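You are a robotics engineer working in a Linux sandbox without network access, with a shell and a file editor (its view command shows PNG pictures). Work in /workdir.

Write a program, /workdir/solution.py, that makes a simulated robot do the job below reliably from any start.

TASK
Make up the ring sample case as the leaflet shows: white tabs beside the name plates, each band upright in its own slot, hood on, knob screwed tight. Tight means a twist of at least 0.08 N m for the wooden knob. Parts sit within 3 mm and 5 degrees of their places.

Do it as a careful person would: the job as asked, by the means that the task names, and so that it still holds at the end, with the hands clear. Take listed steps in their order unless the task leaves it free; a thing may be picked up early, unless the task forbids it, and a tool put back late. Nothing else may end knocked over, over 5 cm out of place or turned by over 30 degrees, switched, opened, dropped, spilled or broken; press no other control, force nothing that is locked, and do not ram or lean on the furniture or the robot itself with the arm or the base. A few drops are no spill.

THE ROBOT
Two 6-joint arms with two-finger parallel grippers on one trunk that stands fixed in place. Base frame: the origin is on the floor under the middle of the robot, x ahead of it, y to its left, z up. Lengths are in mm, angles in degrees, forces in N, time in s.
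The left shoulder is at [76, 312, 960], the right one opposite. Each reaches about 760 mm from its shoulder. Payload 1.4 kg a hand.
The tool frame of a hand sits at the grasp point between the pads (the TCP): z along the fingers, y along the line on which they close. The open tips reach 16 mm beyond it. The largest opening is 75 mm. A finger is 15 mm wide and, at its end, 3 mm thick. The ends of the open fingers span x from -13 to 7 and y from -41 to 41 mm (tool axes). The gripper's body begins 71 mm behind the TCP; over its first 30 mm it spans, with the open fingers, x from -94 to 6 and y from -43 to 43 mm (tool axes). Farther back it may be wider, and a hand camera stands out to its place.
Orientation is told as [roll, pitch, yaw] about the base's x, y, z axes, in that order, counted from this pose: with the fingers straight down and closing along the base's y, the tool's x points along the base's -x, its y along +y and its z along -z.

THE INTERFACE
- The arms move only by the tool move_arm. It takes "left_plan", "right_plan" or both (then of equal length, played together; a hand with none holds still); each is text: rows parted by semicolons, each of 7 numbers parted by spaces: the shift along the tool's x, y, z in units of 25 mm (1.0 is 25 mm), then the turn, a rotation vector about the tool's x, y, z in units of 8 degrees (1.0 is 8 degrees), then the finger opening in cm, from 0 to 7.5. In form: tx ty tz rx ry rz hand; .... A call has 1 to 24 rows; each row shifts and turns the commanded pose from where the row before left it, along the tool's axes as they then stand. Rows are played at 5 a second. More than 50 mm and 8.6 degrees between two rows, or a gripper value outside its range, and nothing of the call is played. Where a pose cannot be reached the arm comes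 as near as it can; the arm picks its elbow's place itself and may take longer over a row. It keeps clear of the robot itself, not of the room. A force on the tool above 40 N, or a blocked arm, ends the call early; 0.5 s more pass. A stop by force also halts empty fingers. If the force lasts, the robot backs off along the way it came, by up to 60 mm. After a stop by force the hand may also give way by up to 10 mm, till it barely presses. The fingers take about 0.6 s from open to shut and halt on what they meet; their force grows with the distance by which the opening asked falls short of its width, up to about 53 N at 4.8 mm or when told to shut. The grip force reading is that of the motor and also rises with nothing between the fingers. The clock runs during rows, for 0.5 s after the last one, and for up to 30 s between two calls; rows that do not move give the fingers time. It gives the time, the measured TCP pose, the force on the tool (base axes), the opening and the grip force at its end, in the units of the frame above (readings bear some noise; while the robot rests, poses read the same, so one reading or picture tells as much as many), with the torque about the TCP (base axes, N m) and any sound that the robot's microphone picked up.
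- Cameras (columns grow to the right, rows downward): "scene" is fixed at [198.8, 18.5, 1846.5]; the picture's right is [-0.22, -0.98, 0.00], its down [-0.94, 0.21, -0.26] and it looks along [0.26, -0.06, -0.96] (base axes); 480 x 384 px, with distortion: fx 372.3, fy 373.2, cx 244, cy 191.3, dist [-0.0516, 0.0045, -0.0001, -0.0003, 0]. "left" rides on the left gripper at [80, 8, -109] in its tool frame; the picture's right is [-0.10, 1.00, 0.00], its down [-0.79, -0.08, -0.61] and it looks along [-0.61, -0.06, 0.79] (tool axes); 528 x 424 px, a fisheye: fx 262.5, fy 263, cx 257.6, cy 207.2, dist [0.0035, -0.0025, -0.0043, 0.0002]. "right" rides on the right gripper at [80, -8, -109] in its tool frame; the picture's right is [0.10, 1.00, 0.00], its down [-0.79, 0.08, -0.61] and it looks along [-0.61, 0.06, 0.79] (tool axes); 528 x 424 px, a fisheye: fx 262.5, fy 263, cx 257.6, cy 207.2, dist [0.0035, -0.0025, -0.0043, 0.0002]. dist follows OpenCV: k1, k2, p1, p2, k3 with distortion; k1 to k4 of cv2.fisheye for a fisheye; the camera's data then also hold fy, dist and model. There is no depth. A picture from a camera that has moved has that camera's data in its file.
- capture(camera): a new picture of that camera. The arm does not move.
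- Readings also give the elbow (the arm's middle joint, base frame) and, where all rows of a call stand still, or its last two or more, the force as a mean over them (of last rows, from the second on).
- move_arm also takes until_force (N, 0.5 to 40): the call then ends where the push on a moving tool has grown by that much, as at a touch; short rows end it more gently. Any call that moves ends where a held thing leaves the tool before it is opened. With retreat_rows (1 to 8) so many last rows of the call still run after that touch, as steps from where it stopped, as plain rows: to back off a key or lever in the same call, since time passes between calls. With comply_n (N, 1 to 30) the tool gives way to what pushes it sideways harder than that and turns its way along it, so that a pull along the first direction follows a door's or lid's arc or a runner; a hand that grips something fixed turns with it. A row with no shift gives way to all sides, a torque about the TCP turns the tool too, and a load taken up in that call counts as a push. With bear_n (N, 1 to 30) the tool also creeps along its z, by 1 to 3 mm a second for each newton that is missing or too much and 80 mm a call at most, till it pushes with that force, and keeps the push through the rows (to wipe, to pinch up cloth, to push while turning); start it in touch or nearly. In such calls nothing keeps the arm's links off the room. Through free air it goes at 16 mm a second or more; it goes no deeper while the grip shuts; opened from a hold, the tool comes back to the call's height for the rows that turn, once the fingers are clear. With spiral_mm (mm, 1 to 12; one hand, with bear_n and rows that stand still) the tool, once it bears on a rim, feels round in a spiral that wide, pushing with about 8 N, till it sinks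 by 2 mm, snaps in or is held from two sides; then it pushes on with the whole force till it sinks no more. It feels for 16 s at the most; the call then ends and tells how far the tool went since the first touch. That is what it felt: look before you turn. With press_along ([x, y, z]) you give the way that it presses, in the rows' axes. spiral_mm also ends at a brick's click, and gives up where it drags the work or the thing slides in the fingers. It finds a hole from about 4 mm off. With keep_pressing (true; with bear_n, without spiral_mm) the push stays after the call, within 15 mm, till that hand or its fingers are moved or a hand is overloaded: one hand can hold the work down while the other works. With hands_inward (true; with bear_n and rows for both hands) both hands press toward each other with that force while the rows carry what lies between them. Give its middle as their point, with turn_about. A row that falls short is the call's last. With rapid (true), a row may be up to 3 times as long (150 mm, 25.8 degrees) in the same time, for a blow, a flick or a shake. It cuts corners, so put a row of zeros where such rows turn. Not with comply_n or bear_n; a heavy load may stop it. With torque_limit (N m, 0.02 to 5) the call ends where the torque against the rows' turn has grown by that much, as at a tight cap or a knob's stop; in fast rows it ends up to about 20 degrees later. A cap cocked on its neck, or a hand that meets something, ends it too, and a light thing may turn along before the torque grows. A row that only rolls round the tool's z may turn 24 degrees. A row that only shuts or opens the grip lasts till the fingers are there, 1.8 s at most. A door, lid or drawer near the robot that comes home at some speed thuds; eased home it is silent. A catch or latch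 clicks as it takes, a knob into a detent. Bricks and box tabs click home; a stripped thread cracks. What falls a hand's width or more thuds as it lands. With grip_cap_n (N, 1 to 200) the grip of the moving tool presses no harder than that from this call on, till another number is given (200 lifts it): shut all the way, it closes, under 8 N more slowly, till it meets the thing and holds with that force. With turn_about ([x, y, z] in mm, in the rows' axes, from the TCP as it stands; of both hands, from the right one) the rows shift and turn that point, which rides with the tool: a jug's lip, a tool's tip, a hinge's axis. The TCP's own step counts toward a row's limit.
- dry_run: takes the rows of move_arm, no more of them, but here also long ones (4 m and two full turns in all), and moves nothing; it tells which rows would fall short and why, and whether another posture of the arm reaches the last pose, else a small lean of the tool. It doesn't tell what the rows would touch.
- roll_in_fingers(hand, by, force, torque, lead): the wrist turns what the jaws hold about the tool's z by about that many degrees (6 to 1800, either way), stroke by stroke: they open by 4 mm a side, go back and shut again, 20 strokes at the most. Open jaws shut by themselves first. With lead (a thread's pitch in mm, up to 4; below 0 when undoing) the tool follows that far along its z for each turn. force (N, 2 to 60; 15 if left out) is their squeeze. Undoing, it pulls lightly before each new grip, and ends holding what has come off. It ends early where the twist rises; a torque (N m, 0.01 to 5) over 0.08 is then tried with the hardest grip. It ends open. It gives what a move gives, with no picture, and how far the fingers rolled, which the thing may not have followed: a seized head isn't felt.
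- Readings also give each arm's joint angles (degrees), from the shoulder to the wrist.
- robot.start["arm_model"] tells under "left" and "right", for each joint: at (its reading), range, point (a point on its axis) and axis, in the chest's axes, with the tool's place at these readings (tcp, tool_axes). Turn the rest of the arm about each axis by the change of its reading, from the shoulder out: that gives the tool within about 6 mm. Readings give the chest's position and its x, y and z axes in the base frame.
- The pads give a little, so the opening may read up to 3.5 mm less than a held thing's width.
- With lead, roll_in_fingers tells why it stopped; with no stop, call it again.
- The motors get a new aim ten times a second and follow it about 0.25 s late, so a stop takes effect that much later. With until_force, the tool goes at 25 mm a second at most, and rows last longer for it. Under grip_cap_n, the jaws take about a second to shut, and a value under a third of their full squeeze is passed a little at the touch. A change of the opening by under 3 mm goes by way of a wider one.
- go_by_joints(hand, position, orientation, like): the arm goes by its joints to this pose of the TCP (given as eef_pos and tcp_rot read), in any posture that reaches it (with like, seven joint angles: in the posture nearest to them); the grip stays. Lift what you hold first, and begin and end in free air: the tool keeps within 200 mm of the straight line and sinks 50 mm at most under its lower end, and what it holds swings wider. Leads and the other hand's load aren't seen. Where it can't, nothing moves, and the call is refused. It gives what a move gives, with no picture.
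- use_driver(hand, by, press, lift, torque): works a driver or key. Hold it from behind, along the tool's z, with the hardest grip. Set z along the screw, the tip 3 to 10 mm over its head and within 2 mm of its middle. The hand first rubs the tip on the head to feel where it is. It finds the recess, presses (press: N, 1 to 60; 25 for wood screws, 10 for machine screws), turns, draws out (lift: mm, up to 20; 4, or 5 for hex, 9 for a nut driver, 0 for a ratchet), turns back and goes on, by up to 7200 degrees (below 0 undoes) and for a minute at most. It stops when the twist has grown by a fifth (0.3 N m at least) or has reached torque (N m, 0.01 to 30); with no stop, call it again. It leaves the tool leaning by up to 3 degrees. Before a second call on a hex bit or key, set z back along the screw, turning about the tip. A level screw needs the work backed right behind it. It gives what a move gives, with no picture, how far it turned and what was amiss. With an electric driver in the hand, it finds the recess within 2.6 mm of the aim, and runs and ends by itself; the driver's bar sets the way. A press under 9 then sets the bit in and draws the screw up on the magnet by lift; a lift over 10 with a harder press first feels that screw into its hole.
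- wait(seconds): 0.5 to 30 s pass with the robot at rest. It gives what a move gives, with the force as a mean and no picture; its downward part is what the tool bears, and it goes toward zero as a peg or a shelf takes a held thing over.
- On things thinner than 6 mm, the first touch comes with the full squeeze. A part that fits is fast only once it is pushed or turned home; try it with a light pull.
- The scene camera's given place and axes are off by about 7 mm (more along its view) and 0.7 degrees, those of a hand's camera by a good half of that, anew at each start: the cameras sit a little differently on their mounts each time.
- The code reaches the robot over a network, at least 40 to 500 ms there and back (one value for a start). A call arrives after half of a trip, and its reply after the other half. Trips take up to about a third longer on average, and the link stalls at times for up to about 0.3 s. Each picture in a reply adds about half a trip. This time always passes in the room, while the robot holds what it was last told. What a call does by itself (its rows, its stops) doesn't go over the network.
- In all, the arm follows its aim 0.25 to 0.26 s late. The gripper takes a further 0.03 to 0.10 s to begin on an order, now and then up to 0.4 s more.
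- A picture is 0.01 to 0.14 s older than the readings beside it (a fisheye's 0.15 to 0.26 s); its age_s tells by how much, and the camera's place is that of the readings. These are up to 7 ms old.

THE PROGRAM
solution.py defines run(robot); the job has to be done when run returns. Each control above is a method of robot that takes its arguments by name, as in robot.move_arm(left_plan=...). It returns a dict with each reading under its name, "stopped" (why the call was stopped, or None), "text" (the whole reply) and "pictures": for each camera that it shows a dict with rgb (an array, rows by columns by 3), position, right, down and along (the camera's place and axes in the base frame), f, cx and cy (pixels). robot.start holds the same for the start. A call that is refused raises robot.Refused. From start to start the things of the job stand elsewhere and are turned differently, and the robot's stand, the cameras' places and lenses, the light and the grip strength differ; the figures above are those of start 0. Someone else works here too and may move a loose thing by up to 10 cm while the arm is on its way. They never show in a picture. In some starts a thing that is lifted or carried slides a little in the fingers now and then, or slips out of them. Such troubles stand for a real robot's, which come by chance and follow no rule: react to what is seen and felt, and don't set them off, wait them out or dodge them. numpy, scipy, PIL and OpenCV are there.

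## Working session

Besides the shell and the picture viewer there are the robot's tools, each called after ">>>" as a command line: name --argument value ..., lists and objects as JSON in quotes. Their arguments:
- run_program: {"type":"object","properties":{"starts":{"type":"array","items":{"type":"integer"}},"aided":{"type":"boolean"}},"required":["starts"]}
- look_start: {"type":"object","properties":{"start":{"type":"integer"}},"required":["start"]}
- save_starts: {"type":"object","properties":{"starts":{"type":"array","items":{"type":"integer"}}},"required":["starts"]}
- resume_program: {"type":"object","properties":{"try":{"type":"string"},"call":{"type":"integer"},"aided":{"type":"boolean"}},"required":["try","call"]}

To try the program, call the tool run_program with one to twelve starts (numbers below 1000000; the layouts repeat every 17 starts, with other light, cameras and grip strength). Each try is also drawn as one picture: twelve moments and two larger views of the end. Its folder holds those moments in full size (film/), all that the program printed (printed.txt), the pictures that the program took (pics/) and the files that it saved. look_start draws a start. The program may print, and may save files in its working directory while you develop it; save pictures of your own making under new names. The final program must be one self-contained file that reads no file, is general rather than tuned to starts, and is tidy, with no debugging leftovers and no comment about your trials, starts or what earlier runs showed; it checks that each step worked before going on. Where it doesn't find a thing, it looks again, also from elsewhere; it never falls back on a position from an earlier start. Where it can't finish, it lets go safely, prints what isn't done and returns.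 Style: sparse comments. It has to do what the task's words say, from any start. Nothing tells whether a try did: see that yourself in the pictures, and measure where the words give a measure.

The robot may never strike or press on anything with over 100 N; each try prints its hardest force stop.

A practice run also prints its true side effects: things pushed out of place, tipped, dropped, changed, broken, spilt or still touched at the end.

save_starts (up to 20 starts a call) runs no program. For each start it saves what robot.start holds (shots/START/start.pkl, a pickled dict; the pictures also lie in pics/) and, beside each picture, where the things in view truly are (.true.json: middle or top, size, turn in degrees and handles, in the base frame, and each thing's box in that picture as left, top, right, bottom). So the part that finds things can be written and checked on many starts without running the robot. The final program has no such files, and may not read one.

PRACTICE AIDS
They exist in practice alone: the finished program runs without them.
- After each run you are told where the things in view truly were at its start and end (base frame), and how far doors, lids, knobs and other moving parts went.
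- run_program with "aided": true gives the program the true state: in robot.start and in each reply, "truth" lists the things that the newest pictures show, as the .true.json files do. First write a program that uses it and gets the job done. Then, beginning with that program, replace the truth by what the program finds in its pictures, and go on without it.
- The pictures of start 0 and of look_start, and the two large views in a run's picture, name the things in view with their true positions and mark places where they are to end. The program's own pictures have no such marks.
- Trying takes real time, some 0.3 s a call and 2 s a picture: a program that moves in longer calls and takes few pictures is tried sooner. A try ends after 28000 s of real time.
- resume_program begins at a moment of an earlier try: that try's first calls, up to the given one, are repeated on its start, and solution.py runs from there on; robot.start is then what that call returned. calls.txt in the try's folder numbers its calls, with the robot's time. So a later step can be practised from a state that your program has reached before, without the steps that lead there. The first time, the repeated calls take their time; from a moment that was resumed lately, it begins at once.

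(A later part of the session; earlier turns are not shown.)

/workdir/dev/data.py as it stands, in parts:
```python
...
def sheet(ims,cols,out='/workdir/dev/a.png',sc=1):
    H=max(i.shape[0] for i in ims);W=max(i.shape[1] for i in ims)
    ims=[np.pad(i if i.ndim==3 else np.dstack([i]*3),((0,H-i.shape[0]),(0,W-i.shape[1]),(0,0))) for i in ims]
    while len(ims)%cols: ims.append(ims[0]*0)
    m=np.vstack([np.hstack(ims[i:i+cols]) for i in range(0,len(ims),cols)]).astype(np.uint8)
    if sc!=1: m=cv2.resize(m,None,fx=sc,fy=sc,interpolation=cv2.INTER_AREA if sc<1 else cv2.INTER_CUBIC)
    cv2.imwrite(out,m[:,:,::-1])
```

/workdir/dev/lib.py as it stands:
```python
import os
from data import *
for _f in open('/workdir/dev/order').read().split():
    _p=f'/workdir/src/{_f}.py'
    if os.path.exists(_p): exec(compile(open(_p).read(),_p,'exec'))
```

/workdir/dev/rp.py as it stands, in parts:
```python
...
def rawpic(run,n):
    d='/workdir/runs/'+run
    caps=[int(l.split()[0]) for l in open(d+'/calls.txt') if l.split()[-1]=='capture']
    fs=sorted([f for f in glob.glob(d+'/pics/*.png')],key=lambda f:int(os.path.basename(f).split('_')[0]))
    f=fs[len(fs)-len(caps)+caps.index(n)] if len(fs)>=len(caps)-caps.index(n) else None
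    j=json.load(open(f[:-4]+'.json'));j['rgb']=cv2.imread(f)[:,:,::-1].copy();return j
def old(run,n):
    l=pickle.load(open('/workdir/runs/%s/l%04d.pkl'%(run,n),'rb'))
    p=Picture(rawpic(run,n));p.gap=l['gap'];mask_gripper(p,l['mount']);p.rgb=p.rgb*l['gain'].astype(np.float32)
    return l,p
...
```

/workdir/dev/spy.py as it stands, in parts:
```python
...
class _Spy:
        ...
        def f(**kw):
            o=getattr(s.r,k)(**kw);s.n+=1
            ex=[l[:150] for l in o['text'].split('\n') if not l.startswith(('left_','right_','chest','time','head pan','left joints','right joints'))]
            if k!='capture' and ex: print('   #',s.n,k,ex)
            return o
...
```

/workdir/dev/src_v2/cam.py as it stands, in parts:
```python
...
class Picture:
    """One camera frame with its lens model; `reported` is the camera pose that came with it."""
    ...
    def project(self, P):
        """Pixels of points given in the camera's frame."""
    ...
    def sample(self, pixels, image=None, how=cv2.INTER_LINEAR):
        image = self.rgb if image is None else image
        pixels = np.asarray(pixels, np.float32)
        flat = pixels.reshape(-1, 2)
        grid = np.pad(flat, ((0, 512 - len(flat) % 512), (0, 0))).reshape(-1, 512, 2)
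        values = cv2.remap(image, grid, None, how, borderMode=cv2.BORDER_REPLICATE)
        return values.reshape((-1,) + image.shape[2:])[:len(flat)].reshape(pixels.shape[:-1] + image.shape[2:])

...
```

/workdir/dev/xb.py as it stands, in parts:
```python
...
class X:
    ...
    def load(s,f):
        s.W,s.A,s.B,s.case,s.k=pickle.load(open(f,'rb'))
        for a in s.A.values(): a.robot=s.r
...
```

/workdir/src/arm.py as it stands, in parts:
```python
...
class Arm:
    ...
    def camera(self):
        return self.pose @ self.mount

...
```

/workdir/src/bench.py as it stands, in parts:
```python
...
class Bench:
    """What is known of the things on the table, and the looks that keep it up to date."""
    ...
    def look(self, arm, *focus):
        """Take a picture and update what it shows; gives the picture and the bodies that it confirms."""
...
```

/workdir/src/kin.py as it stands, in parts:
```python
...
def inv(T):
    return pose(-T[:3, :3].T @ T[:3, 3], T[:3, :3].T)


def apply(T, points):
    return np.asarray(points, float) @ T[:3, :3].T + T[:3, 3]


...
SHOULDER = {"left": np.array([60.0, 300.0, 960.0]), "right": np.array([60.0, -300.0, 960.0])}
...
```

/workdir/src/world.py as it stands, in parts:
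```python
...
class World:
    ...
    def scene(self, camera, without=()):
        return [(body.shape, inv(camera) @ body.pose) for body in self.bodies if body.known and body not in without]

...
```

View /workdir/dev/a.png

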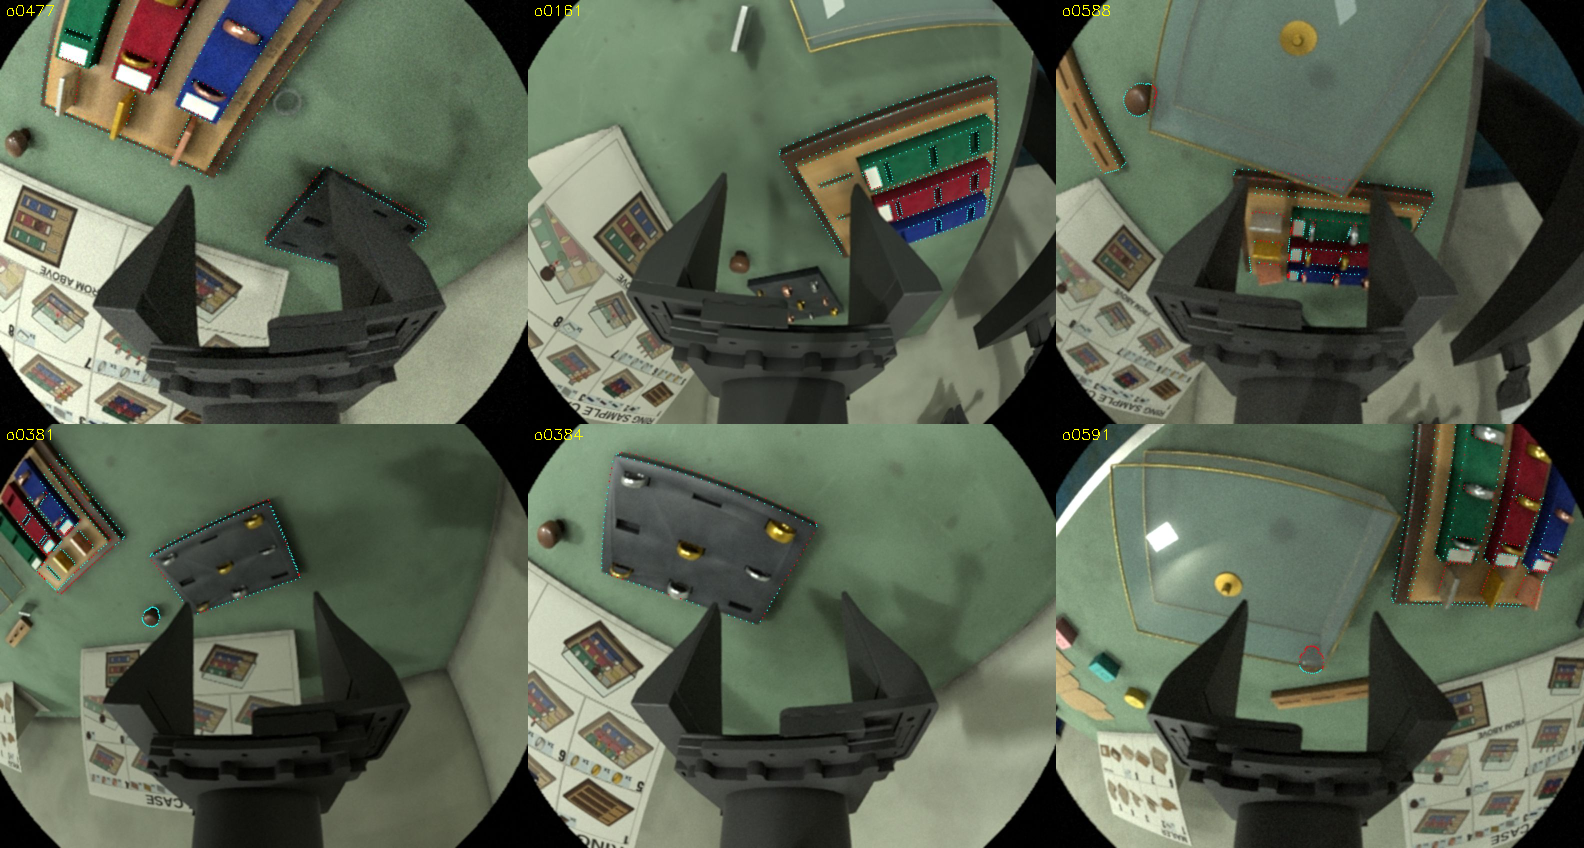

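```bash
cd /workdir/dev; cat >> rp.py <<'E'
class Replay(Arm):
    def read(s,r): s.q=np.zeros(6)
class _R: start=None
def state(run,n):
    l=pickle.load(open('/workdir/runs/%s/l%04d.pkl'%(run,n),'rb'));b=Bench();W=b.world
    A={h:Replay(_R,W,h) for h in SHOULDER};a=A[l['arm']['side']];a.__dict__.update(l['arm']);N={x.name:x for x in W.bodies}
    W.x,W.P,b.bare=l['x'].copy(),l['P'].astype(float),l['bare']
    for x,(p,r) in zip(W.bodies,l['bodies']): x.parent,x.rest={**N,**A}.get(p),r
    a.held=N.get(l['held']);b.N=N;b.focus=[N[k] for k in l['focus']];b.arms=list(A.values());b.l=l
    def cap(): p=Picture(rawpic(run,n));p.gap=a.gap;return p
    a.capture=cap;return b,a
def looks(run): return sorted(int(f[-8:-4]) for f in glob.glob('/workdir/runs/%s/l*.pkl'%run))
E
cat > g5.py <<'E'
from rp import *
ims=[]
for run in ('020_start61','020_start59','020_start52'):
  best={}
  for n in looks(run):
    l=pickle.load(open('/workdir/runs/%s/l%04d.pkl'%(run,n),'rb'))
    if l['bodies'][6][1] is None or n>560: continue
    b,a=state(run,n)
    for p in b.plates:
        e=apply(inv(p.pose),a.camera[:3,3])-[0,0,14];d=np.linalg.norm(e);c=apply(inv(a.camera),p.middle)
        if c[2]/d>.75 and c[1]<.15*d: best[p.name,e[1]>0]=max(best.get((p.name,e[1]>0),(0,)),(abs(e[1])/d**3,n))
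  for (nm,back),(_,n) in sorted(best.items()):
    b,a=state(run,n);p=b.look(a,*b.focus)[0];x,z=np.meshgrid(np.arange(-20,20,.2)*(-1 if back else 1),np.arange(34,-6,-.2))
    im=np.clip(p.sample(p.project(apply(inv(a.camera)@b.N[nm].pose,np.stack([x,0*x+(2 if back else -2),z],-1))),how=cv2.INTER_CUBIC)*1.4,0,255)
    cv2.putText(im,'back' if back else 'front',(2,14),0,.5,(255,255,0));ims.append(im)
sheet(ims,6)
E
python g5.py; sed -n '/===== rose gold plate/,/===== wide rose/p' ../runs/020_start61/out.txt | cut -c1-150 | tail -22; python -c "
import json,glob
print(json.load(open(glob.glob('/workdir/shots/0/pics/*scene.true.json')[0]))[:3])" | cut -c1-900
```

```text
 look 222 r corr [-1.1  1.2 -0.4] base:0.48 gbar:0.66 rbar:0.68 bbar:0.62 rplate:0.40 held [-0.5 -0.2  0.5 -0.3 -2.2 -0.1] gap 3.5
     rel [ 1.5 -3.1 21.1 -0.5 -2.2  0.6]
   settle True 8 [-1.   1.1  1.1 -0.  -0.3  0.4] -> [ 0.5  0.7  0.5 -0.2 -0.5 -0.1]
 look 232 r corr [0.2 0.5 0.1] base:0.43 gbar:0.64 rbar:0.68 bbar:0.62 rplate:0.40 held [-0.7 -0.3  0.6 -0.3 -2.1  0.1] gap 3.5
     rel [ 0.1 -0.1 10.8 -0.  -0.4  0.3]
     enc0 [ 0.2 -0.3 10.7 -0.1 -0.4 -0.2]
     enc1 [ 0.4  2.3  3.7  0.1 -0.3 -0.3]
     enc1 [ 1.2  2.7  1.2  0.3 -0.4 -0.2]
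 look 236 r corr [ 0.2 -0.1  0.7] base:0.41 gbar:0.64 rbar:0.67 bbar:0.60 held [-0.6 -0.3  0.6 -0.3 -1.9  0. ] gap 3.5
     rel [ 1.   2.8  1.9  0.4 -0.2 -0.2]
   # 238 move_arm ["right joints allow a turn about the tool's z of: [50.0, -180.0]", 'the right tool went since the first touch: [0.1, -0.1, -1.0]']
 look 239 r corr [ 1.9 -3.   0.4] base:0.39 gbar:0.62 rbar:0.66 bbar:0.60 held [-0.6 -0.3  0.5 -0.2 -1.8 -0.1] gap 3.5
     rel [-3.4 -0.7  0.3 -0.3  3.3 -0.6]
 look 243 r corr [ 1.2 -1.3 -0.3] base:0.33 gbar:0.64 rbar:0.72 bbar:0.10 rplate:0.23
     rel [0. 0. 0. 0. 0. 0.]
 look 247 r corr [-4.3 -0.  -4.5] base:0.63 rack:0.47 gbar:0.81 rbar:0.59 bbar:0.79 rplate:0.30
     rel [-0.7 -0.  -0.1 -0.3 -0.2  0.1]
 look 252 l corr [-3.3 -1.3 -3.7] base:0.42 rack:0.43
 look 255 l corr [2.2 0.1 1.7] rack:0.51
 look 259 l corr [ 1.4 -1.3  0.6] rack:0.49
   assign [('wrband', 58, 0), ('mrband', -58, 42), ('nrband', 0, -42), ('wyband', -58, -42), ('myband', 0, 0), ('nyband', 58, 42), ('wwband', 0, 42), 
===== wide rose gold band call 259 t 428 cpu 25Traceback (most recent call last):
  File "<string>", line 3, in <module>
    print(json.load(open(glob.glob('/workdir/shots/0/pics/*scene.true.json')[0]))[:3])
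          ~~~~~~~~~~~~~~~~~~~~~~~~~~~~~~~~~~~~~~~~~~~~~~~~~~~~~~~~~~~~~~~~~~~~~~~^^^^
KeyError: slice(None, 3, None)
```

View /workdir/dev/a.png

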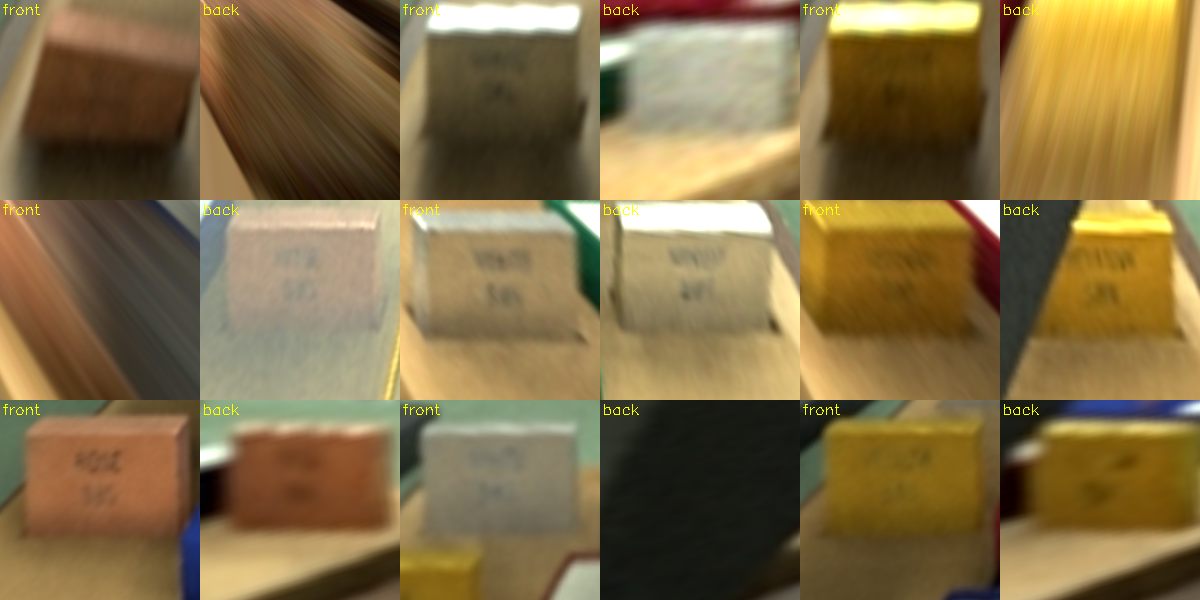

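```bash
cd /workdir && ls && ls dev src runs | head -150 && wc -l src/*.py && cat dev/build.sh dev/order
```

```text
dev
pics
runs
shots
solution.py
src
start0
dev:
a.png
an1.py
an2.py
an3.py
an4.py
b.png
build.sh
casefits.pkl
crops.py
d8.pkl
data.py
e10.py
e11.py
e2.py
e3.py
e4.py
e5.py
e6.py
e7.py
e8.py
e9.py
ed.py
exp_base.py
feas.py
fing.py
fit7.py
fitcase.py
fitgeo.py
fits7.pkl
g1.py
g2.py
g3.py
g4.py
g5.py
k1.py
k2.py
layouts.json
layouts.py
lib.py
lib_old.py
m0.png
m1.png
mk.sh
mm.py
mont.py
mounts.pkl
off.py
order
p1.py
rp.py
s0.png
s1.py
s2.py
s3.py
s4.py
s5.py
spy.py
src_old
src_v2
st.py
t1.py
t2.py
t3.py
x_probe.py
xb.py

runs:
002_start1
003_start0
004_start0
005_start17
005_start18
005_start19
005_start20
005_start21
005_start22
006_start23
006_start24
006_start25
006_start26
006_start27
006_start28
006_start29
006_start30
006_start31
006_start32
006_start33
007_start17
007_start22
007_start25
008_start19
008_start21
008_start22
008_start25
009_start22
010_start22
011_start31
012_start31
013_start31
014_start31
015_start31
016_start31
017_start31
018_start36
018_start38
018_start39
018_start41
019_start41
020_start51
020_start52
020_start54
020_start57
020_start58
020_start59
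020_start60
020_start61

src:
arm.py
bench.py
cam.py
find.py
grip.py
job.py
kin.py
parts.py
plan.py
shapes.py
world.py
  244 src/arm.py
  161 src/bench.py
   91 src/cam.py
   69 src/find.py
   81 src/grip.py
  351 src/job.py
  136 src/kin.py
   82 src/parts.py
  149 src/plan.py
  194 src/shapes.py
  156 src/world.py
 1714 total
# usage: build.sh [final | try call]
cd /workdir
(for f in $(cat dev/order); do cat src/$f.py; done
if [ "$1" != final ]; then echo; if [ -n "$1" ]; then echo "RESUME=('$1',$2)"; else echo "RESUME=None"; fi; cat dev/spy.py; [ -n "$3" ] && cat dev/$3; fi) > solution.py
python -m pyflakes solution.py 2>/dev/null | head; python -c "import solution"
kin cam grip shapes parts world arm find bench plan job
```

```bash
cd /workdir && cat src/kin.py src/cam.py src/grip.py src/shapes.py
```

```text
from collections import namedtuple
from contextlib import suppress
from functools import cache

import cv2
import numpy as np
from scipy import ndimage, optimize
from scipy.spatial import ConvexHull
from scipy.spatial.transform import Rotation


# ---------------------------------------------------------------- geometry

def rot(axis, degrees):
    axis = np.asarray(axis, float)
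    return cv2.Rodrigues(axis / np.linalg.norm(axis) * np.radians(degrees))[0]


def rx(a):
    c, s = np.cos(np.radians(a)), np.sin(np.radians(a))
    return np.array([[1, 0, 0], [0, c, -s], [0, s, c]])


def ry(a):
    c, s = np.cos(np.radians(a)), np.sin(np.radians(a))
    return np.array([[c, 0, s], [0, 1, 0], [-s, 0, c]])


def rz(a):
    c, s = np.cos(np.radians(a)), np.sin(np.radians(a))
    return np.array([[c, -s, 0], [s, c, 0], [0, 0, 1]])


def pose(p=(0, 0, 0), R=None):
    T = np.eye(4)
    T[:3, 3] = p
    if R is not None:
        T[:3, :3] = R
    return T


def inv(T):
    return pose(-T[:3, :3].T @ T[:3, 3], T[:3, :3].T)


def apply(T, points):
    return np.asarray(points, float) @ T[:3, :3].T + T[:3, 3]


def rotvec(R):
    return Rotation.from_matrix(R).as_rotvec(degrees=True)


def from_rotvec(v):
    return cv2.Rodrigues(np.radians(np.asarray(v, float)))[0]


def wrap(a):
    return (a + 180.0) % 360.0 - 180.0


def heading(T):
    return np.degrees(np.arctan2(T[1, 0], T[0, 0]))


def shifted(T, d):
    return pose(T[:3, 3] + d, T[:3, :3])


def raised(T, height):
    return shifted(T, [0, 0, height])


def about(point, R):
    return pose(point - R @ point, R)


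DOWN = np.diag([-1.0, 1.0, -1.0])
UP = np.array([0.0, 0.0, 1.0])


def from_rpy(rpy):
    return rz(rpy[2]) @ ry(rpy[1]) @ rx(rpy[0]) @ DOWN


def to_rpy(R):
    return Rotation.from_matrix(R @ DOWN).as_euler("xyz", degrees=True)


# -------------------------------------------------------------- kinematics
# Joint vectors here have the same sense on both arms: slew, shoulder, elbow,
# wrist pitch, wrist lean, wrist roll.

SHOULDER = {"left": np.array([60.0, 300.0, 960.0]), "right": np.array([60.0, -300.0, 960.0])}
JOINT_SIGN = {"left": np.array([-1, 1, 1, 1, 1, 1]), "right": np.array([1, 1, 1, 1, -1, -1])}
JOINT_ZERO = np.array([0, 0, 0, 0, 90, 0])
Q_MIN = np.array([-140.0, -80, 15, -85, -85, -116])
Q_MAX = np.array([140.0, 115, 170, 85, 85, 116])
UPPER_ARM, FOREARM, WRIST, STRETCH = 264.0, float(np.hypot(245, 60)), 74.0, 510.0
FOREARM_BEND = float(np.degrees(np.arctan2(60, 245)))
WRIST_TO_TCP = np.array([-44.0, 0.0, -166.3])


def chain(side, q):
    """Tool pose, and a point on the axis and the axis of each joint."""
    R0 = rz(q[0])
    p1 = SHOULDER[side] + 20 * R0[:, 0]
    p2 = p1 + UPPER_ARM * (R0 @ ry(q[1]))[:, 2]
    p3 = p2 + FOREARM * (R0 @ ry(q[1] + q[2] - FOREARM_BEND))[:, 2]
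    R3 = R0 @ ry(q[1] + q[2] + q[3] - 180)
    p4 = p3 - WRIST * R3[:, 2]
    R5 = R3 @ rx(q[4]) @ rz(q[5])
    points = np.array([SHOULDER[side], p1, p2, p3, p4, p4])
    axes = np.array([UP, R0[:, 1], R0[:, 1], R0[:, 1], R3[:, 0], R5[:, 2]])
    return pose(p4 + R5 @ WRIST_TO_TCP, R5 @ DOWN), points, axes


def forward(side, q):
    return chain(side, q)[0]


def inverse(side, T):
    """Elbow-up joint vectors of tool poses, and about how many degrees of outward lean each lacks."""
    R5 = T[..., :3, :3] @ DOWN
    x, y, z = np.moveaxis(T[..., :3, 3] - R5 @ WRIST_TO_TCP - SHOULDER[side], -1, 0)
    slew = np.arctan2(y, x)
    c, s = np.cos(slew)[..., None], np.sin(slew)[..., None]
    ahead, across = c * R5[..., 0, :] + s * R5[..., 1, :], c * R5[..., 1, :] - s * R5[..., 0, :]
    pitch, roll = np.arctan2(ahead[..., 2], R5[..., 2, 2]), np.arctan2(across[..., 0], across[..., 1])
    r, h = np.hypot(x, y) - 20 + WRIST * np.sin(pitch), z + WRIST * np.cos(pitch)
    bend = np.arccos(np.clip((r * r + h * h - UPPER_ARM ** 2 - FOREARM ** 2) / (2 * UPPER_ARM * FOREARM), -1, 0.99))
    shoulder = np.arctan2(r, h) - np.arctan2(FOREARM * np.sin(bend), UPPER_ARM + FOREARM * np.cos(bend))
    elbow = bend + np.radians(FOREARM_BEND)
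    q = np.degrees(np.stack([slew, shoulder, elbow, pitch + np.pi - shoulder - elbow,
                             np.arcsin(np.clip(-across[..., 2], -1, 1)), roll], -1))
    return q, np.maximum((np.hypot(r, h) - STRETCH) / 4.4, (q[..., 3] - Q_MAX[3]) / 2)


# ---------------------------------------------------------------- pictures

class Picture:
    """One camera frame with its lens model; `reported` is the camera pose that came with it."""

    def __init__(self, data):
        self.rgb = np.asarray(data["rgb"], np.float32)
        self.height, self.width = self.rgb.shape[:2]
        self.focal = np.array([data["f"], data.get("fy", data["f"])], float)
        self.centre = np.array([data["cx"], data["cy"]], float)
        self.dist = np.append(np.asarray(data.get("dist", []), float), np.zeros(5))
        self.fisheye = data.get("model") == "fisheye"
        u, _, vt = np.linalg.svd(np.array([data["right"], data["down"], data["along"]], float).T)
        self.reported = pose(data["position"], u @ vt)
        self.usable = np.zeros((self.height, self.width), np.uint8)
        self.usable[3:-3, 3:-3] = 1
        if self.fisheye:
            v, u = np.indices(self.usable.shape)
            self.usable[np.hypot(u - self.centre[0], v - self.centre[1]) > 1.02 * self.focal[0]] = 0

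    def _radial(self, r):
        k, r2 = self.dist, r * r
        if self.fisheye:
            return 1 + r2 * (k[0] + r2 * (k[1] + r2 * (k[2] + r2 * k[3])))
        return 1 + r2 * (k[0] + r2 * k[1])

    def project(self, P):
        """Pixels of points given in the camera's frame."""
        P = np.asarray(P, float)
        side = np.maximum(np.hypot(P[..., 0], P[..., 1]), 1e-9)
        angle = np.arctan2(side, P[..., 2])
        r = angle if self.fisheye else np.tan(np.minimum(angle, 1.4))
        r = r * self._radial(np.minimum(r, 1.6))
        return P[..., :2] * (r / side)[..., None] * self.focal + self.centre

    def rays(self, pixels):
        xy = (np.asarray(pixels, float) - self.centre) / self.focal
        seen = np.maximum(np.linalg.norm(xy, axis=-1), 1e-9)
        r = seen
        for _ in range(5):
            r = seen / self._radial(np.minimum(r, 1.6))
        angle = r if self.fisheye else np.arctan(r)
        return np.concatenate([xy * (np.sin(angle) / seen)[..., None], np.cos(angle)[..., None]], -1)

    def sample(self, pixels, image=None, how=cv2.INTER_LINEAR):
        image = self.rgb if image is None else image
        pixels = np.asarray(pixels, np.float32)
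        flat = pixels.reshape(-1, 2)
        grid = np.pad(flat, ((0, 512 - len(flat) % 512), (0, 0))).reshape(-1, 512, 2)
        values = cv2.remap(image, grid, None, how, borderMode=cv2.BORDER_REPLICATE)
        return values.reshape((-1,) + image.shape[2:])[:len(flat)].reshape(pixels.shape[:-1] + image.shape[2:])

    def sees(self, pixels):
        return self.sample(pixels, self.usable, cv2.INTER_NEAREST) > 0

    def profiles(self, pixels, normals, reach):
        """Colours across edges, at half-pixel steps up to `reach` pixels to either side."""
        steps = np.arange(-2 * reach, 2 * reach + 1) / 2.0
        along = normals[:, ::-1] * [1, -1]
        grid = pixels[:, None, None] + steps[:, None, None] * normals[:, None, None] \
            + np.array([-1.2, 0, 1.2])[:, None] * along[:, None, None]
        return steps, self.sample(grid, how=cv2.INTER_CUBIC).mean(2)


def peaks(steps, response, count):
    """Offsets and heights of the strongest local maxima in each row."""
    a, b, c = response[:, :-2], response[:, 1:-1], response[:, 2:]
    height = np.where((b > a) & (b >= c), b, 0)
    best = np.argsort(-height, axis=1)[:, :count]
    a, b, c, height = (np.take_along_axis(v, best, 1) for v in (a, b, c, height))
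    fine = np.clip(0.5 * (a - c) / np.minimum(a - 2 * b + c, -1e-6), -0.5, 0.5)
    return steps[best + 1] + fine * (steps[1] - steps[0]), height


def slope(profile, blur=1.4):
    return 2 * ndimage.gaussian_filter1d(profile, blur, axis=1, order=1, mode="nearest")


def twist(x):
    return pose(x[:3], from_rotvec(x[3:]))


def edge_geometry(picture, P, tangents):
    """Pixels and unit normals of edge points, and the normal's pixel shift per mm of the point."""
    pixels = picture.project(P)
    J = np.stack([picture.project(P + 0.05 * e) - pixels for e in np.eye(3)], -1) / 0.05
    t = np.einsum("nij,nj->ni", J, tangents)
    normals = t[:, ::-1] * [1, -1] / np.maximum(np.linalg.norm(t, axis=1), 1e-9)[:, None]
    return pixels, normals, np.einsum("ni,nij->nj", normals, J)


# ----------------------------------------------------------------- gripper
# Outline of a finger as its camera sees it: tool x, distance from the pad, tool z.

FINGER_OUTLINE = np.array([[-48.65, 2.16, -33.53], [-17.1, -0.03, 1.02], [-3, -0.03, 16.81], [7.89, -0.03, 12.55],
                           [7.89, 1.75, 12.55], [8.41, 6.31, -14.62], [7.79, 22.47, -51.63]])
TIP = 16.8
CAMERA_MOUNT = {"left": pose([80, 8, -110], from_rotvec([-28.42, -31.35, 91.79])),
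                "right": pose([80, -8, -110], from_rotvec([-30.54, -27.70, 81.13]))}


def finger_edges(gap, outline=FINGER_OUTLINE):
    points, tangents = [], []
    for side in (1, -1):
        corners = (outline + [0, gap / 2, 0]) * [1, side, 1]
        for k, count in enumerate((11, 4, 2, 1, 6, 13)):
            if k > 2 or gap > 28:
                t = (np.arange(count)[:, None] + 1) / (count + 1)
                points.append(corners[k] + t * (corners[k + 1] - corners[k]))
                tangents.append(np.tile(side * (corners[k + 1] - corners[k]), (count, 1)))
    return np.vstack(points), np.vstack(tangents)


def finger_matches(picture, mount, reach, outline=FINGER_OUTLINE):
    points, tangents = finger_edges(picture.gap, outline)
    P = apply(inv(mount), points)
    pixels, normals, J = edge_geometry(picture, P, tangents @ mount[:3, :3])
    steps, profile = picture.profiles(pixels, normals, reach)
    green = profile[..., 1]
    dark = np.median(picture.sample(pixels - 6 * normals)[:, 1])
    from_finger = np.roll(green, 4, axis=1) < 1.6 * dark + 10
    offset, height = peaks(steps, slope(green) * (0.1 + from_finger), 1)
    near = np.abs(steps - offset) < 1.3
    offset, height = peaks(steps, np.where(near, slope(green), -1.0), 1)
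    return pixels, normals, np.hstack([J, np.radians(np.cross(P, J))]), offset[:, 0], height[:, 0]


def find_mount(side, pictures):
    """Where the camera sits on the hand, from the fingers' outline in its pictures."""
    mount = CAMERA_MOUNT[side]
    for span, step, width in ((9, 1.5, 3.0), (2, 0.5, 1.5)):
        line = np.arange(-span, span + 0.1, step)
        shifts = np.stack(np.meshgrid(line, line, 2 * line), -1).reshape(-1, 3)
        score = 0
        for picture in pictures:
            points, tangents = finger_edges(picture.gap)
            P = apply(inv(mount), points)
            normals = edge_geometry(picture, P, tangents @ mount[:3, :3])[1]
            pixels = picture.project(P - shifts[:, None])
            green = np.log(picture.rgb[..., 1] + 10)
            inside = picture.sample(pixels - width * normals, green)
            contrast = picture.sample(pixels + width * normals, green) - inside
            score = score + np.clip(contrast, -0.3, 0.6).sum(1)
        mount = mount @ pose(shifts[np.argmax(score)])
    stiffness = np.diag(1 / np.array([3, 3, 7, 0.25, 0.25, 0.25]) ** 2)
    for scale in (2, 1, 0.5, 0.4, 0.4):
        away = inv(CAMERA_MOUNT[side]) @ mount
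        H, g = stiffness.copy(), -stiffness @ np.append(away[:3, 3], rotvec(away[:3, :3]))
        for picture in pictures:
            _, _, J, offset, height = finger_matches(picture, mount, 5)
            weight = 2 * (height > 3) / (1 + (offset / scale) ** 2) ** 2
            H += J.T @ (J * weight[:, None])
            g -= J.T @ (offset * weight)
        mount = mount @ twist(np.linalg.solve(H, g))
    return mount


def corners(lo, hi):
    return np.array([[x, y, z] for x in (lo[0], hi[0]) for y in (lo[1], hi[1]) for z in (lo[2], hi[2])], float)


def mask_gripper(picture, mount):
    finger = np.vstack([FINGER_OUTLINE, [[8, 29, -62], [8, 29, -76], [8, 1, -76], [-90, 2, -62], [-90, 29, -62]]])
    parts = [(finger + [0, picture.gap / 2, 0]) * [1, side, 1] for side in (1, -1)]
    parts += [corners((-94, y, -130), (8, y + 16, -57)) for y in range(-48, 48, 16)]
    mask = np.zeros_like(picture.usable)
    for part in parts:
        pixels = np.round(picture.project(apply(inv(mount), part))).astype(np.int32)
        cv2.fillConvexPoly(mask, cv2.convexHull(pixels), 1)
    picture.usable[cv2.dilate(mask, np.ones((5, 5), np.uint8)) > 0] = 0


# ------------------------------------------------------- colours and shapes
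# Colours hold for pictures that are balanced on the table's colour.

TABLE = 740.0
COLOURS = {"table": (100, 122, 96), "deck": (180, 150, 94), "walnut": (76, 62, 43), "slot": (56, 44, 26),
           "green": (24, 85, 53), "red": (110, 25, 33), "blue": (24, 38, 95), "tab": (205, 205, 182),
           "hollow": (8, 10, 10), "rack": (55, 59, 55), "strip": (128, 99, 58), "rose": (195, 130, 95),
           "yellow": (165, 132, 38), "white": (160, 163, 150), "knob": (76, 58, 40), "brass": (165, 136, 52),
           "glass": (104, 124, 108)}
PAINT = {name: k for k, name in enumerate(COLOURS)}
PALETTE = np.array(list(COLOURS.values()), float)
SIDE_SHADE = 0.55
HAZE, THROUGH_GLASS = np.array([66.0, 74, 68]), 0.12


def tint(rgb):
    return (rgb - rgb.mean(-1, keepdims=True)) / (rgb.sum(-1, keepdims=True) + 20)


class Block:
    """A box with pockets (x0, x1, y0, y1, floor height, floor colour, wall colour) in its top."""

    def __init__(self, lo, hi, colour, pockets=()):
        self.lo, self.hi = np.array(lo, float), np.array(hi, float)
        self.colour, self.pockets = colour, pockets
        self.vertices = corners(lo, hi)

        def loop(x0, x1, y0, y1, z):
            c = [(x0, y0, z), (x1, y0, z), (x1, y1, z), (x0, y1, z)]
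            return [(c[k], c[(k + 1) % 4]) for k in range(4)]

        top, foot = (loop(lo[0], hi[0], lo[1], hi[1], z) for z in (hi[2], lo[2]))
        rims = [s for pocket in pockets for s in loop(*pocket[:4], hi[2])]
        segments = np.array(top + rims + foot + [(a[0], b[0]) for a, b in zip(top, foot)], float)
        counts = [max(1, round(np.linalg.norm(b - a) ** 0.7 / 1.3) - 1) for a, b in segments]
        t = np.concatenate([(np.arange(n) + 1) / (n + 1) for n in counts])
        index = np.repeat(np.arange(len(segments)), counts)
        tangents = (segments[:, 1] - segments[:, 0])[index]
        self._edges = segments[index, 0] + t[:, None] * tangents, tangents, index

    def edges(self, eye):
        """Points on the edges, their directions and the number of the edge that each lies on."""
        return self._edges

    def cast(self, origin, rays):
        """Distance, colour index and shading of where each ray meets the block."""
        a, b = (self.lo - origin) / rays, (self.hi - origin) / rays
        enter = np.minimum(a, b)
        distance = enter.max(1)
        distance[(distance > np.maximum(a, b).min(1)) | (distance < 0)] = np.inf
        level = enter.argmax(1) == 2
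        paint = np.full(len(rays), PAINT[self.colour])
        on_top = np.flatnonzero(level & np.isfinite(distance) & (rays[:, 2] < 0))
        x, y = (origin[:2] + distance[on_top, None] * rays[on_top, :2]).T
        for x0, x1, y0, y1, floor, floor_colour, wall_colour in self.pockets:
            k = on_top[(x > x0) & (x < x1) & (y > y0) & (y < y1)]
            leave = np.maximum(([x0, y0, floor] - origin) / rays[k], ([x1, y1, self.hi[2]] - origin) / rays[k])
            distance[k], level[k] = leave.min(1), leave.argmin(1) == 2
            paint[k] = np.where(level[k], PAINT[floor_colour], PAINT[wall_colour])
        return distance, paint, np.where(level, 1.0, SIDE_SHADE)


class Round:
    """A convex turned solid, given by (radius, height) pairs."""

    def __init__(self, profile, colour, turned=np.eye(3)):
        angles = np.radians(np.arange(0, 360, 10))
        self.vertices = np.array([[r * np.cos(a), r * np.sin(a), z] for r, z in profile for a in angles]) @ turned.T
        self.colour, self.lo, self.hi = colour, self.vertices.min(0), self.vertices.max(0)
        self.hull = ConvexHull(self.vertices)
        self.planes = np.unique(self.hull.equations.round(6), axis=0)

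    def edges(self, eye):
        front = self.hull.equations @ np.append(eye, 1) > 0
        face, k = np.nonzero(front[:, None] & ~front[self.hull.neighbors])
        a, b = (self.vertices[self.hull.simplices[face, (k + j) % 3]] for j in (1, 2))
        return (a + b) / 2, b - a, (a + b > self.lo + self.hi) @ [1, 2, 4]

    def cast(self, origin, rays):
        rate = rays @ self.planes[:, :3].T
        t = -(self.planes @ np.append(origin, 1)) / rate
        distance = np.where(rate < 0, t, 0).max(1)
        distance[distance > np.where(rate > 0, t, np.inf).min(1)] = np.inf
        return distance, np.full(len(rays), PAINT[self.colour]), np.full(len(rays), 0.85)


class Shape:
    def __init__(self, *solids):
        self.solids = solids
        self.vertices = np.vstack([solid.vertices for solid in solids])
        self.lo, self.hi = self.vertices.min(0), self.vertices.max(0)
        self.middle, self.radius = (self.lo + self.hi) / 2, np.linalg.norm(self.hi - self.lo) / 2
        self.colour = solids[0].colour


def cast(scene, rays, through_glass=True):
    """Distance, colour index and colour along rays, for (shape, pose in the camera's frame) pairs."""
    distance = np.full(len(rays), np.inf)
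    paint, shade = np.zeros(len(rays), int), np.ones(len(rays))
    for shape, T in scene:
        middle = apply(T, shape.middle)
        near = np.flatnonzero(middle @ middle - (rays @ middle) ** 2 < shape.radius ** 2)
        if not len(near):
            continue
        origin, local = inv(T)[:3, 3], rays[near] @ T[:3, :3] + 1e-12
        for solid in shape.solids:
            if not (through_glass and solid.colour == "glass"):
                d, p, s = solid.cast(origin, local)
                nearer = d < distance[near]
                k = near[nearer]
                distance[k], paint[k], shade[k] = d[nearer], p[nearer], s[nearer]
    return distance, paint, PALETTE[paint] * shade[:, None]


def table_gain(picture, camera):
    """The factors on the picture's channels that give the table its standard colour, if it shows."""
    x, y = np.meshgrid(np.arange(200, 720, 8.0), np.arange(-480, 560, 8.0))
    pixels = picture.project(apply(inv(camera), np.stack([x, y, 0 * x + TABLE], -1).reshape(-1, 3)))
    colours = picture.sample(pixels[picture.sees(pixels)])
    r, g, b = np.log(colours + 1).T
    like = (g - r > 0.04) & (g - r < 0.55) & (g - b > 0.02) & (g - b < 0.6) & (2 * g - r - b > 0.27) & (g > 3.4)
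    if like.sum() < 30:
        return None
    colours = colours[like]
    return PALETTE[0] / np.median(colours[colours[:, 1] >= np.percentile(colours[:, 1], 35)], 0)


class Matches:
    """Edge points of one solid with the places where the picture may show each of them."""

    def __init__(self, picture, solid, T, scene, reach):
        points, tangents, segment = solid.edges(inv(T)[:3, 3])
        P = apply(T, points)
        pixels, normals, _ = edge_geometry(picture, P, tangents @ T[:3, :3].T)
        k = np.flatnonzero(picture.sees(pixels + 2 * normals) & picture.sees(pixels - 2 * normals))
        length = np.linalg.norm(P[k], axis=1)
        k = k[cast(scene, P[k] / length[:, None])[0] > length - 1.0]
        if solid.colour == "glass":
            eye = inv(T)[:3, 3]
            outer = (points[k] < solid.lo + 0.1) & (eye < solid.lo) | (points[k] > solid.hi - 0.1) & (eye > solid.hi)
            k = k[outer.any(1) & (tangents[k, 2] == 0)]
            self.offsets, self.quality = self._brass_lines(*picture.profiles(pixels[k], normals[k], reach + 1))
            self.trust = np.ones(len(k))
        else:
            beside = pixels[k] + np.array([-2.4, -0.4, 0.4, 2.4])[:, None, None] * normals[k]
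            _, paint, colour = cast(scene, picture.rays(beside.reshape(-1, 2)))
            paint, colour = paint.reshape(4, len(k)), colour.reshape(4, len(k), 3)
            step = colour[2] - colour[1]
            size = np.linalg.norm(step, axis=1)
            crowding = np.maximum(*(((colour[j + 1] - colour[j]) * step).sum(1) for j in (0, 2)))
            keep = (size > 30) & (crowding < 0.4 * size ** 2)
            k, paint, colour = k[keep], paint[1:3, keep], colour[1:3, keep]
            crease = paint[0] == paint[1]
            plain = crease | (paint == PAINT["hollow"]).any(0)
            veiled = cast(scene, picture.rays(pixels[k]), through_glass=False)[1] == PAINT["glass"]
            self.offsets, self.quality = self._steps(*picture.profiles(pixels[k], normals[k], reach + 1), colour, plain, veiled)
            self.trust = np.where(crease, 0.4, 1.0)
        self.picture, self.points, self.normals, self.pixels = picture, points[k], normals[k], pixels[k]
        self.variance = 0.3 + 0.06 * np.bincount(segment[k])[segment[k]]

    @staticmethod
    def _brass_lines(steps, profile):
        ridge = -4 * ndimage.gaussian_filter1d(profile[..., 0] - profile[..., 2], 1.8, axis=1, order=2, mode="nearest")
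        offsets, height = peaks(steps, ridge, 3)
        return offsets, np.clip(height / 6, 0, 1) ** 2

    @staticmethod
    def _steps(steps, profile, colour, plain, veiled):
        """Edges like the expected step; where the tint should change, a shadow's edge does not count."""
        clear_turn = (np.linalg.norm(tint(colour[1]) - tint(colour[0]), axis=1) > 0.05) | (colour == PALETTE[0]).all(2).any(0)
        colour = np.where(veiled[:, None], HAZE + THROUGH_GLASS * colour, colour)
        step, turn = colour[1] - colour[0], tint(colour[1]) - tint(colour[0])
        size, turn_size = np.linalg.norm(step, axis=1)[:, None], np.linalg.norm(turn, axis=1)[:, None]
        change = slope(profile)
        strength = np.linalg.norm(change, axis=2)
        aligned = np.clip(2.5 * np.einsum("nsc,nc->ns", change, step / size) / (strength + 1e-6) - 0.7, 0, 1)
        tinted = np.einsum("nsc,nc->ns", slope(tint(profile), 2.4), turn / (turn_size ** 2 + 1e-9))
        tinted = np.clip(9 * tinted - 0.35, 0, 1)
        gate = np.where((clear_turn & ~plain)[:, None], tinted * (0.7 + 0.3 * aligned), aligned)
        offsets, height = peaks(steps, strength, 6)
        gate = np.take_along_axis(gate, np.round(2 * (offsets - steps[0])).astype(int), 1)
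        return offsets, gate * np.clip(height / (0.08 * size + np.where(veiled, 0.7, 3)[:, None]), 0, 1) ** 2

    def residuals(self, T, scale):
        """Pixel misses, their weights, the points in the camera's frame and the misses' gradients."""
        P = apply(T, self.points)
        across = (self.picture.project(P + 0.05 * np.eye(4, 3)[:, None]) - self.pixels) * self.normals
        across = across.sum(2)
        miss = self.offsets - across[3][:, None]
        weight = self.quality / (1 + (miss / scale) ** 2) ** 2
        best = np.arange(len(P)), weight.argmax(1)
        return miss[best], weight[best] * self.trust, P, (across[:3] - across[3]).T / 0.05
```

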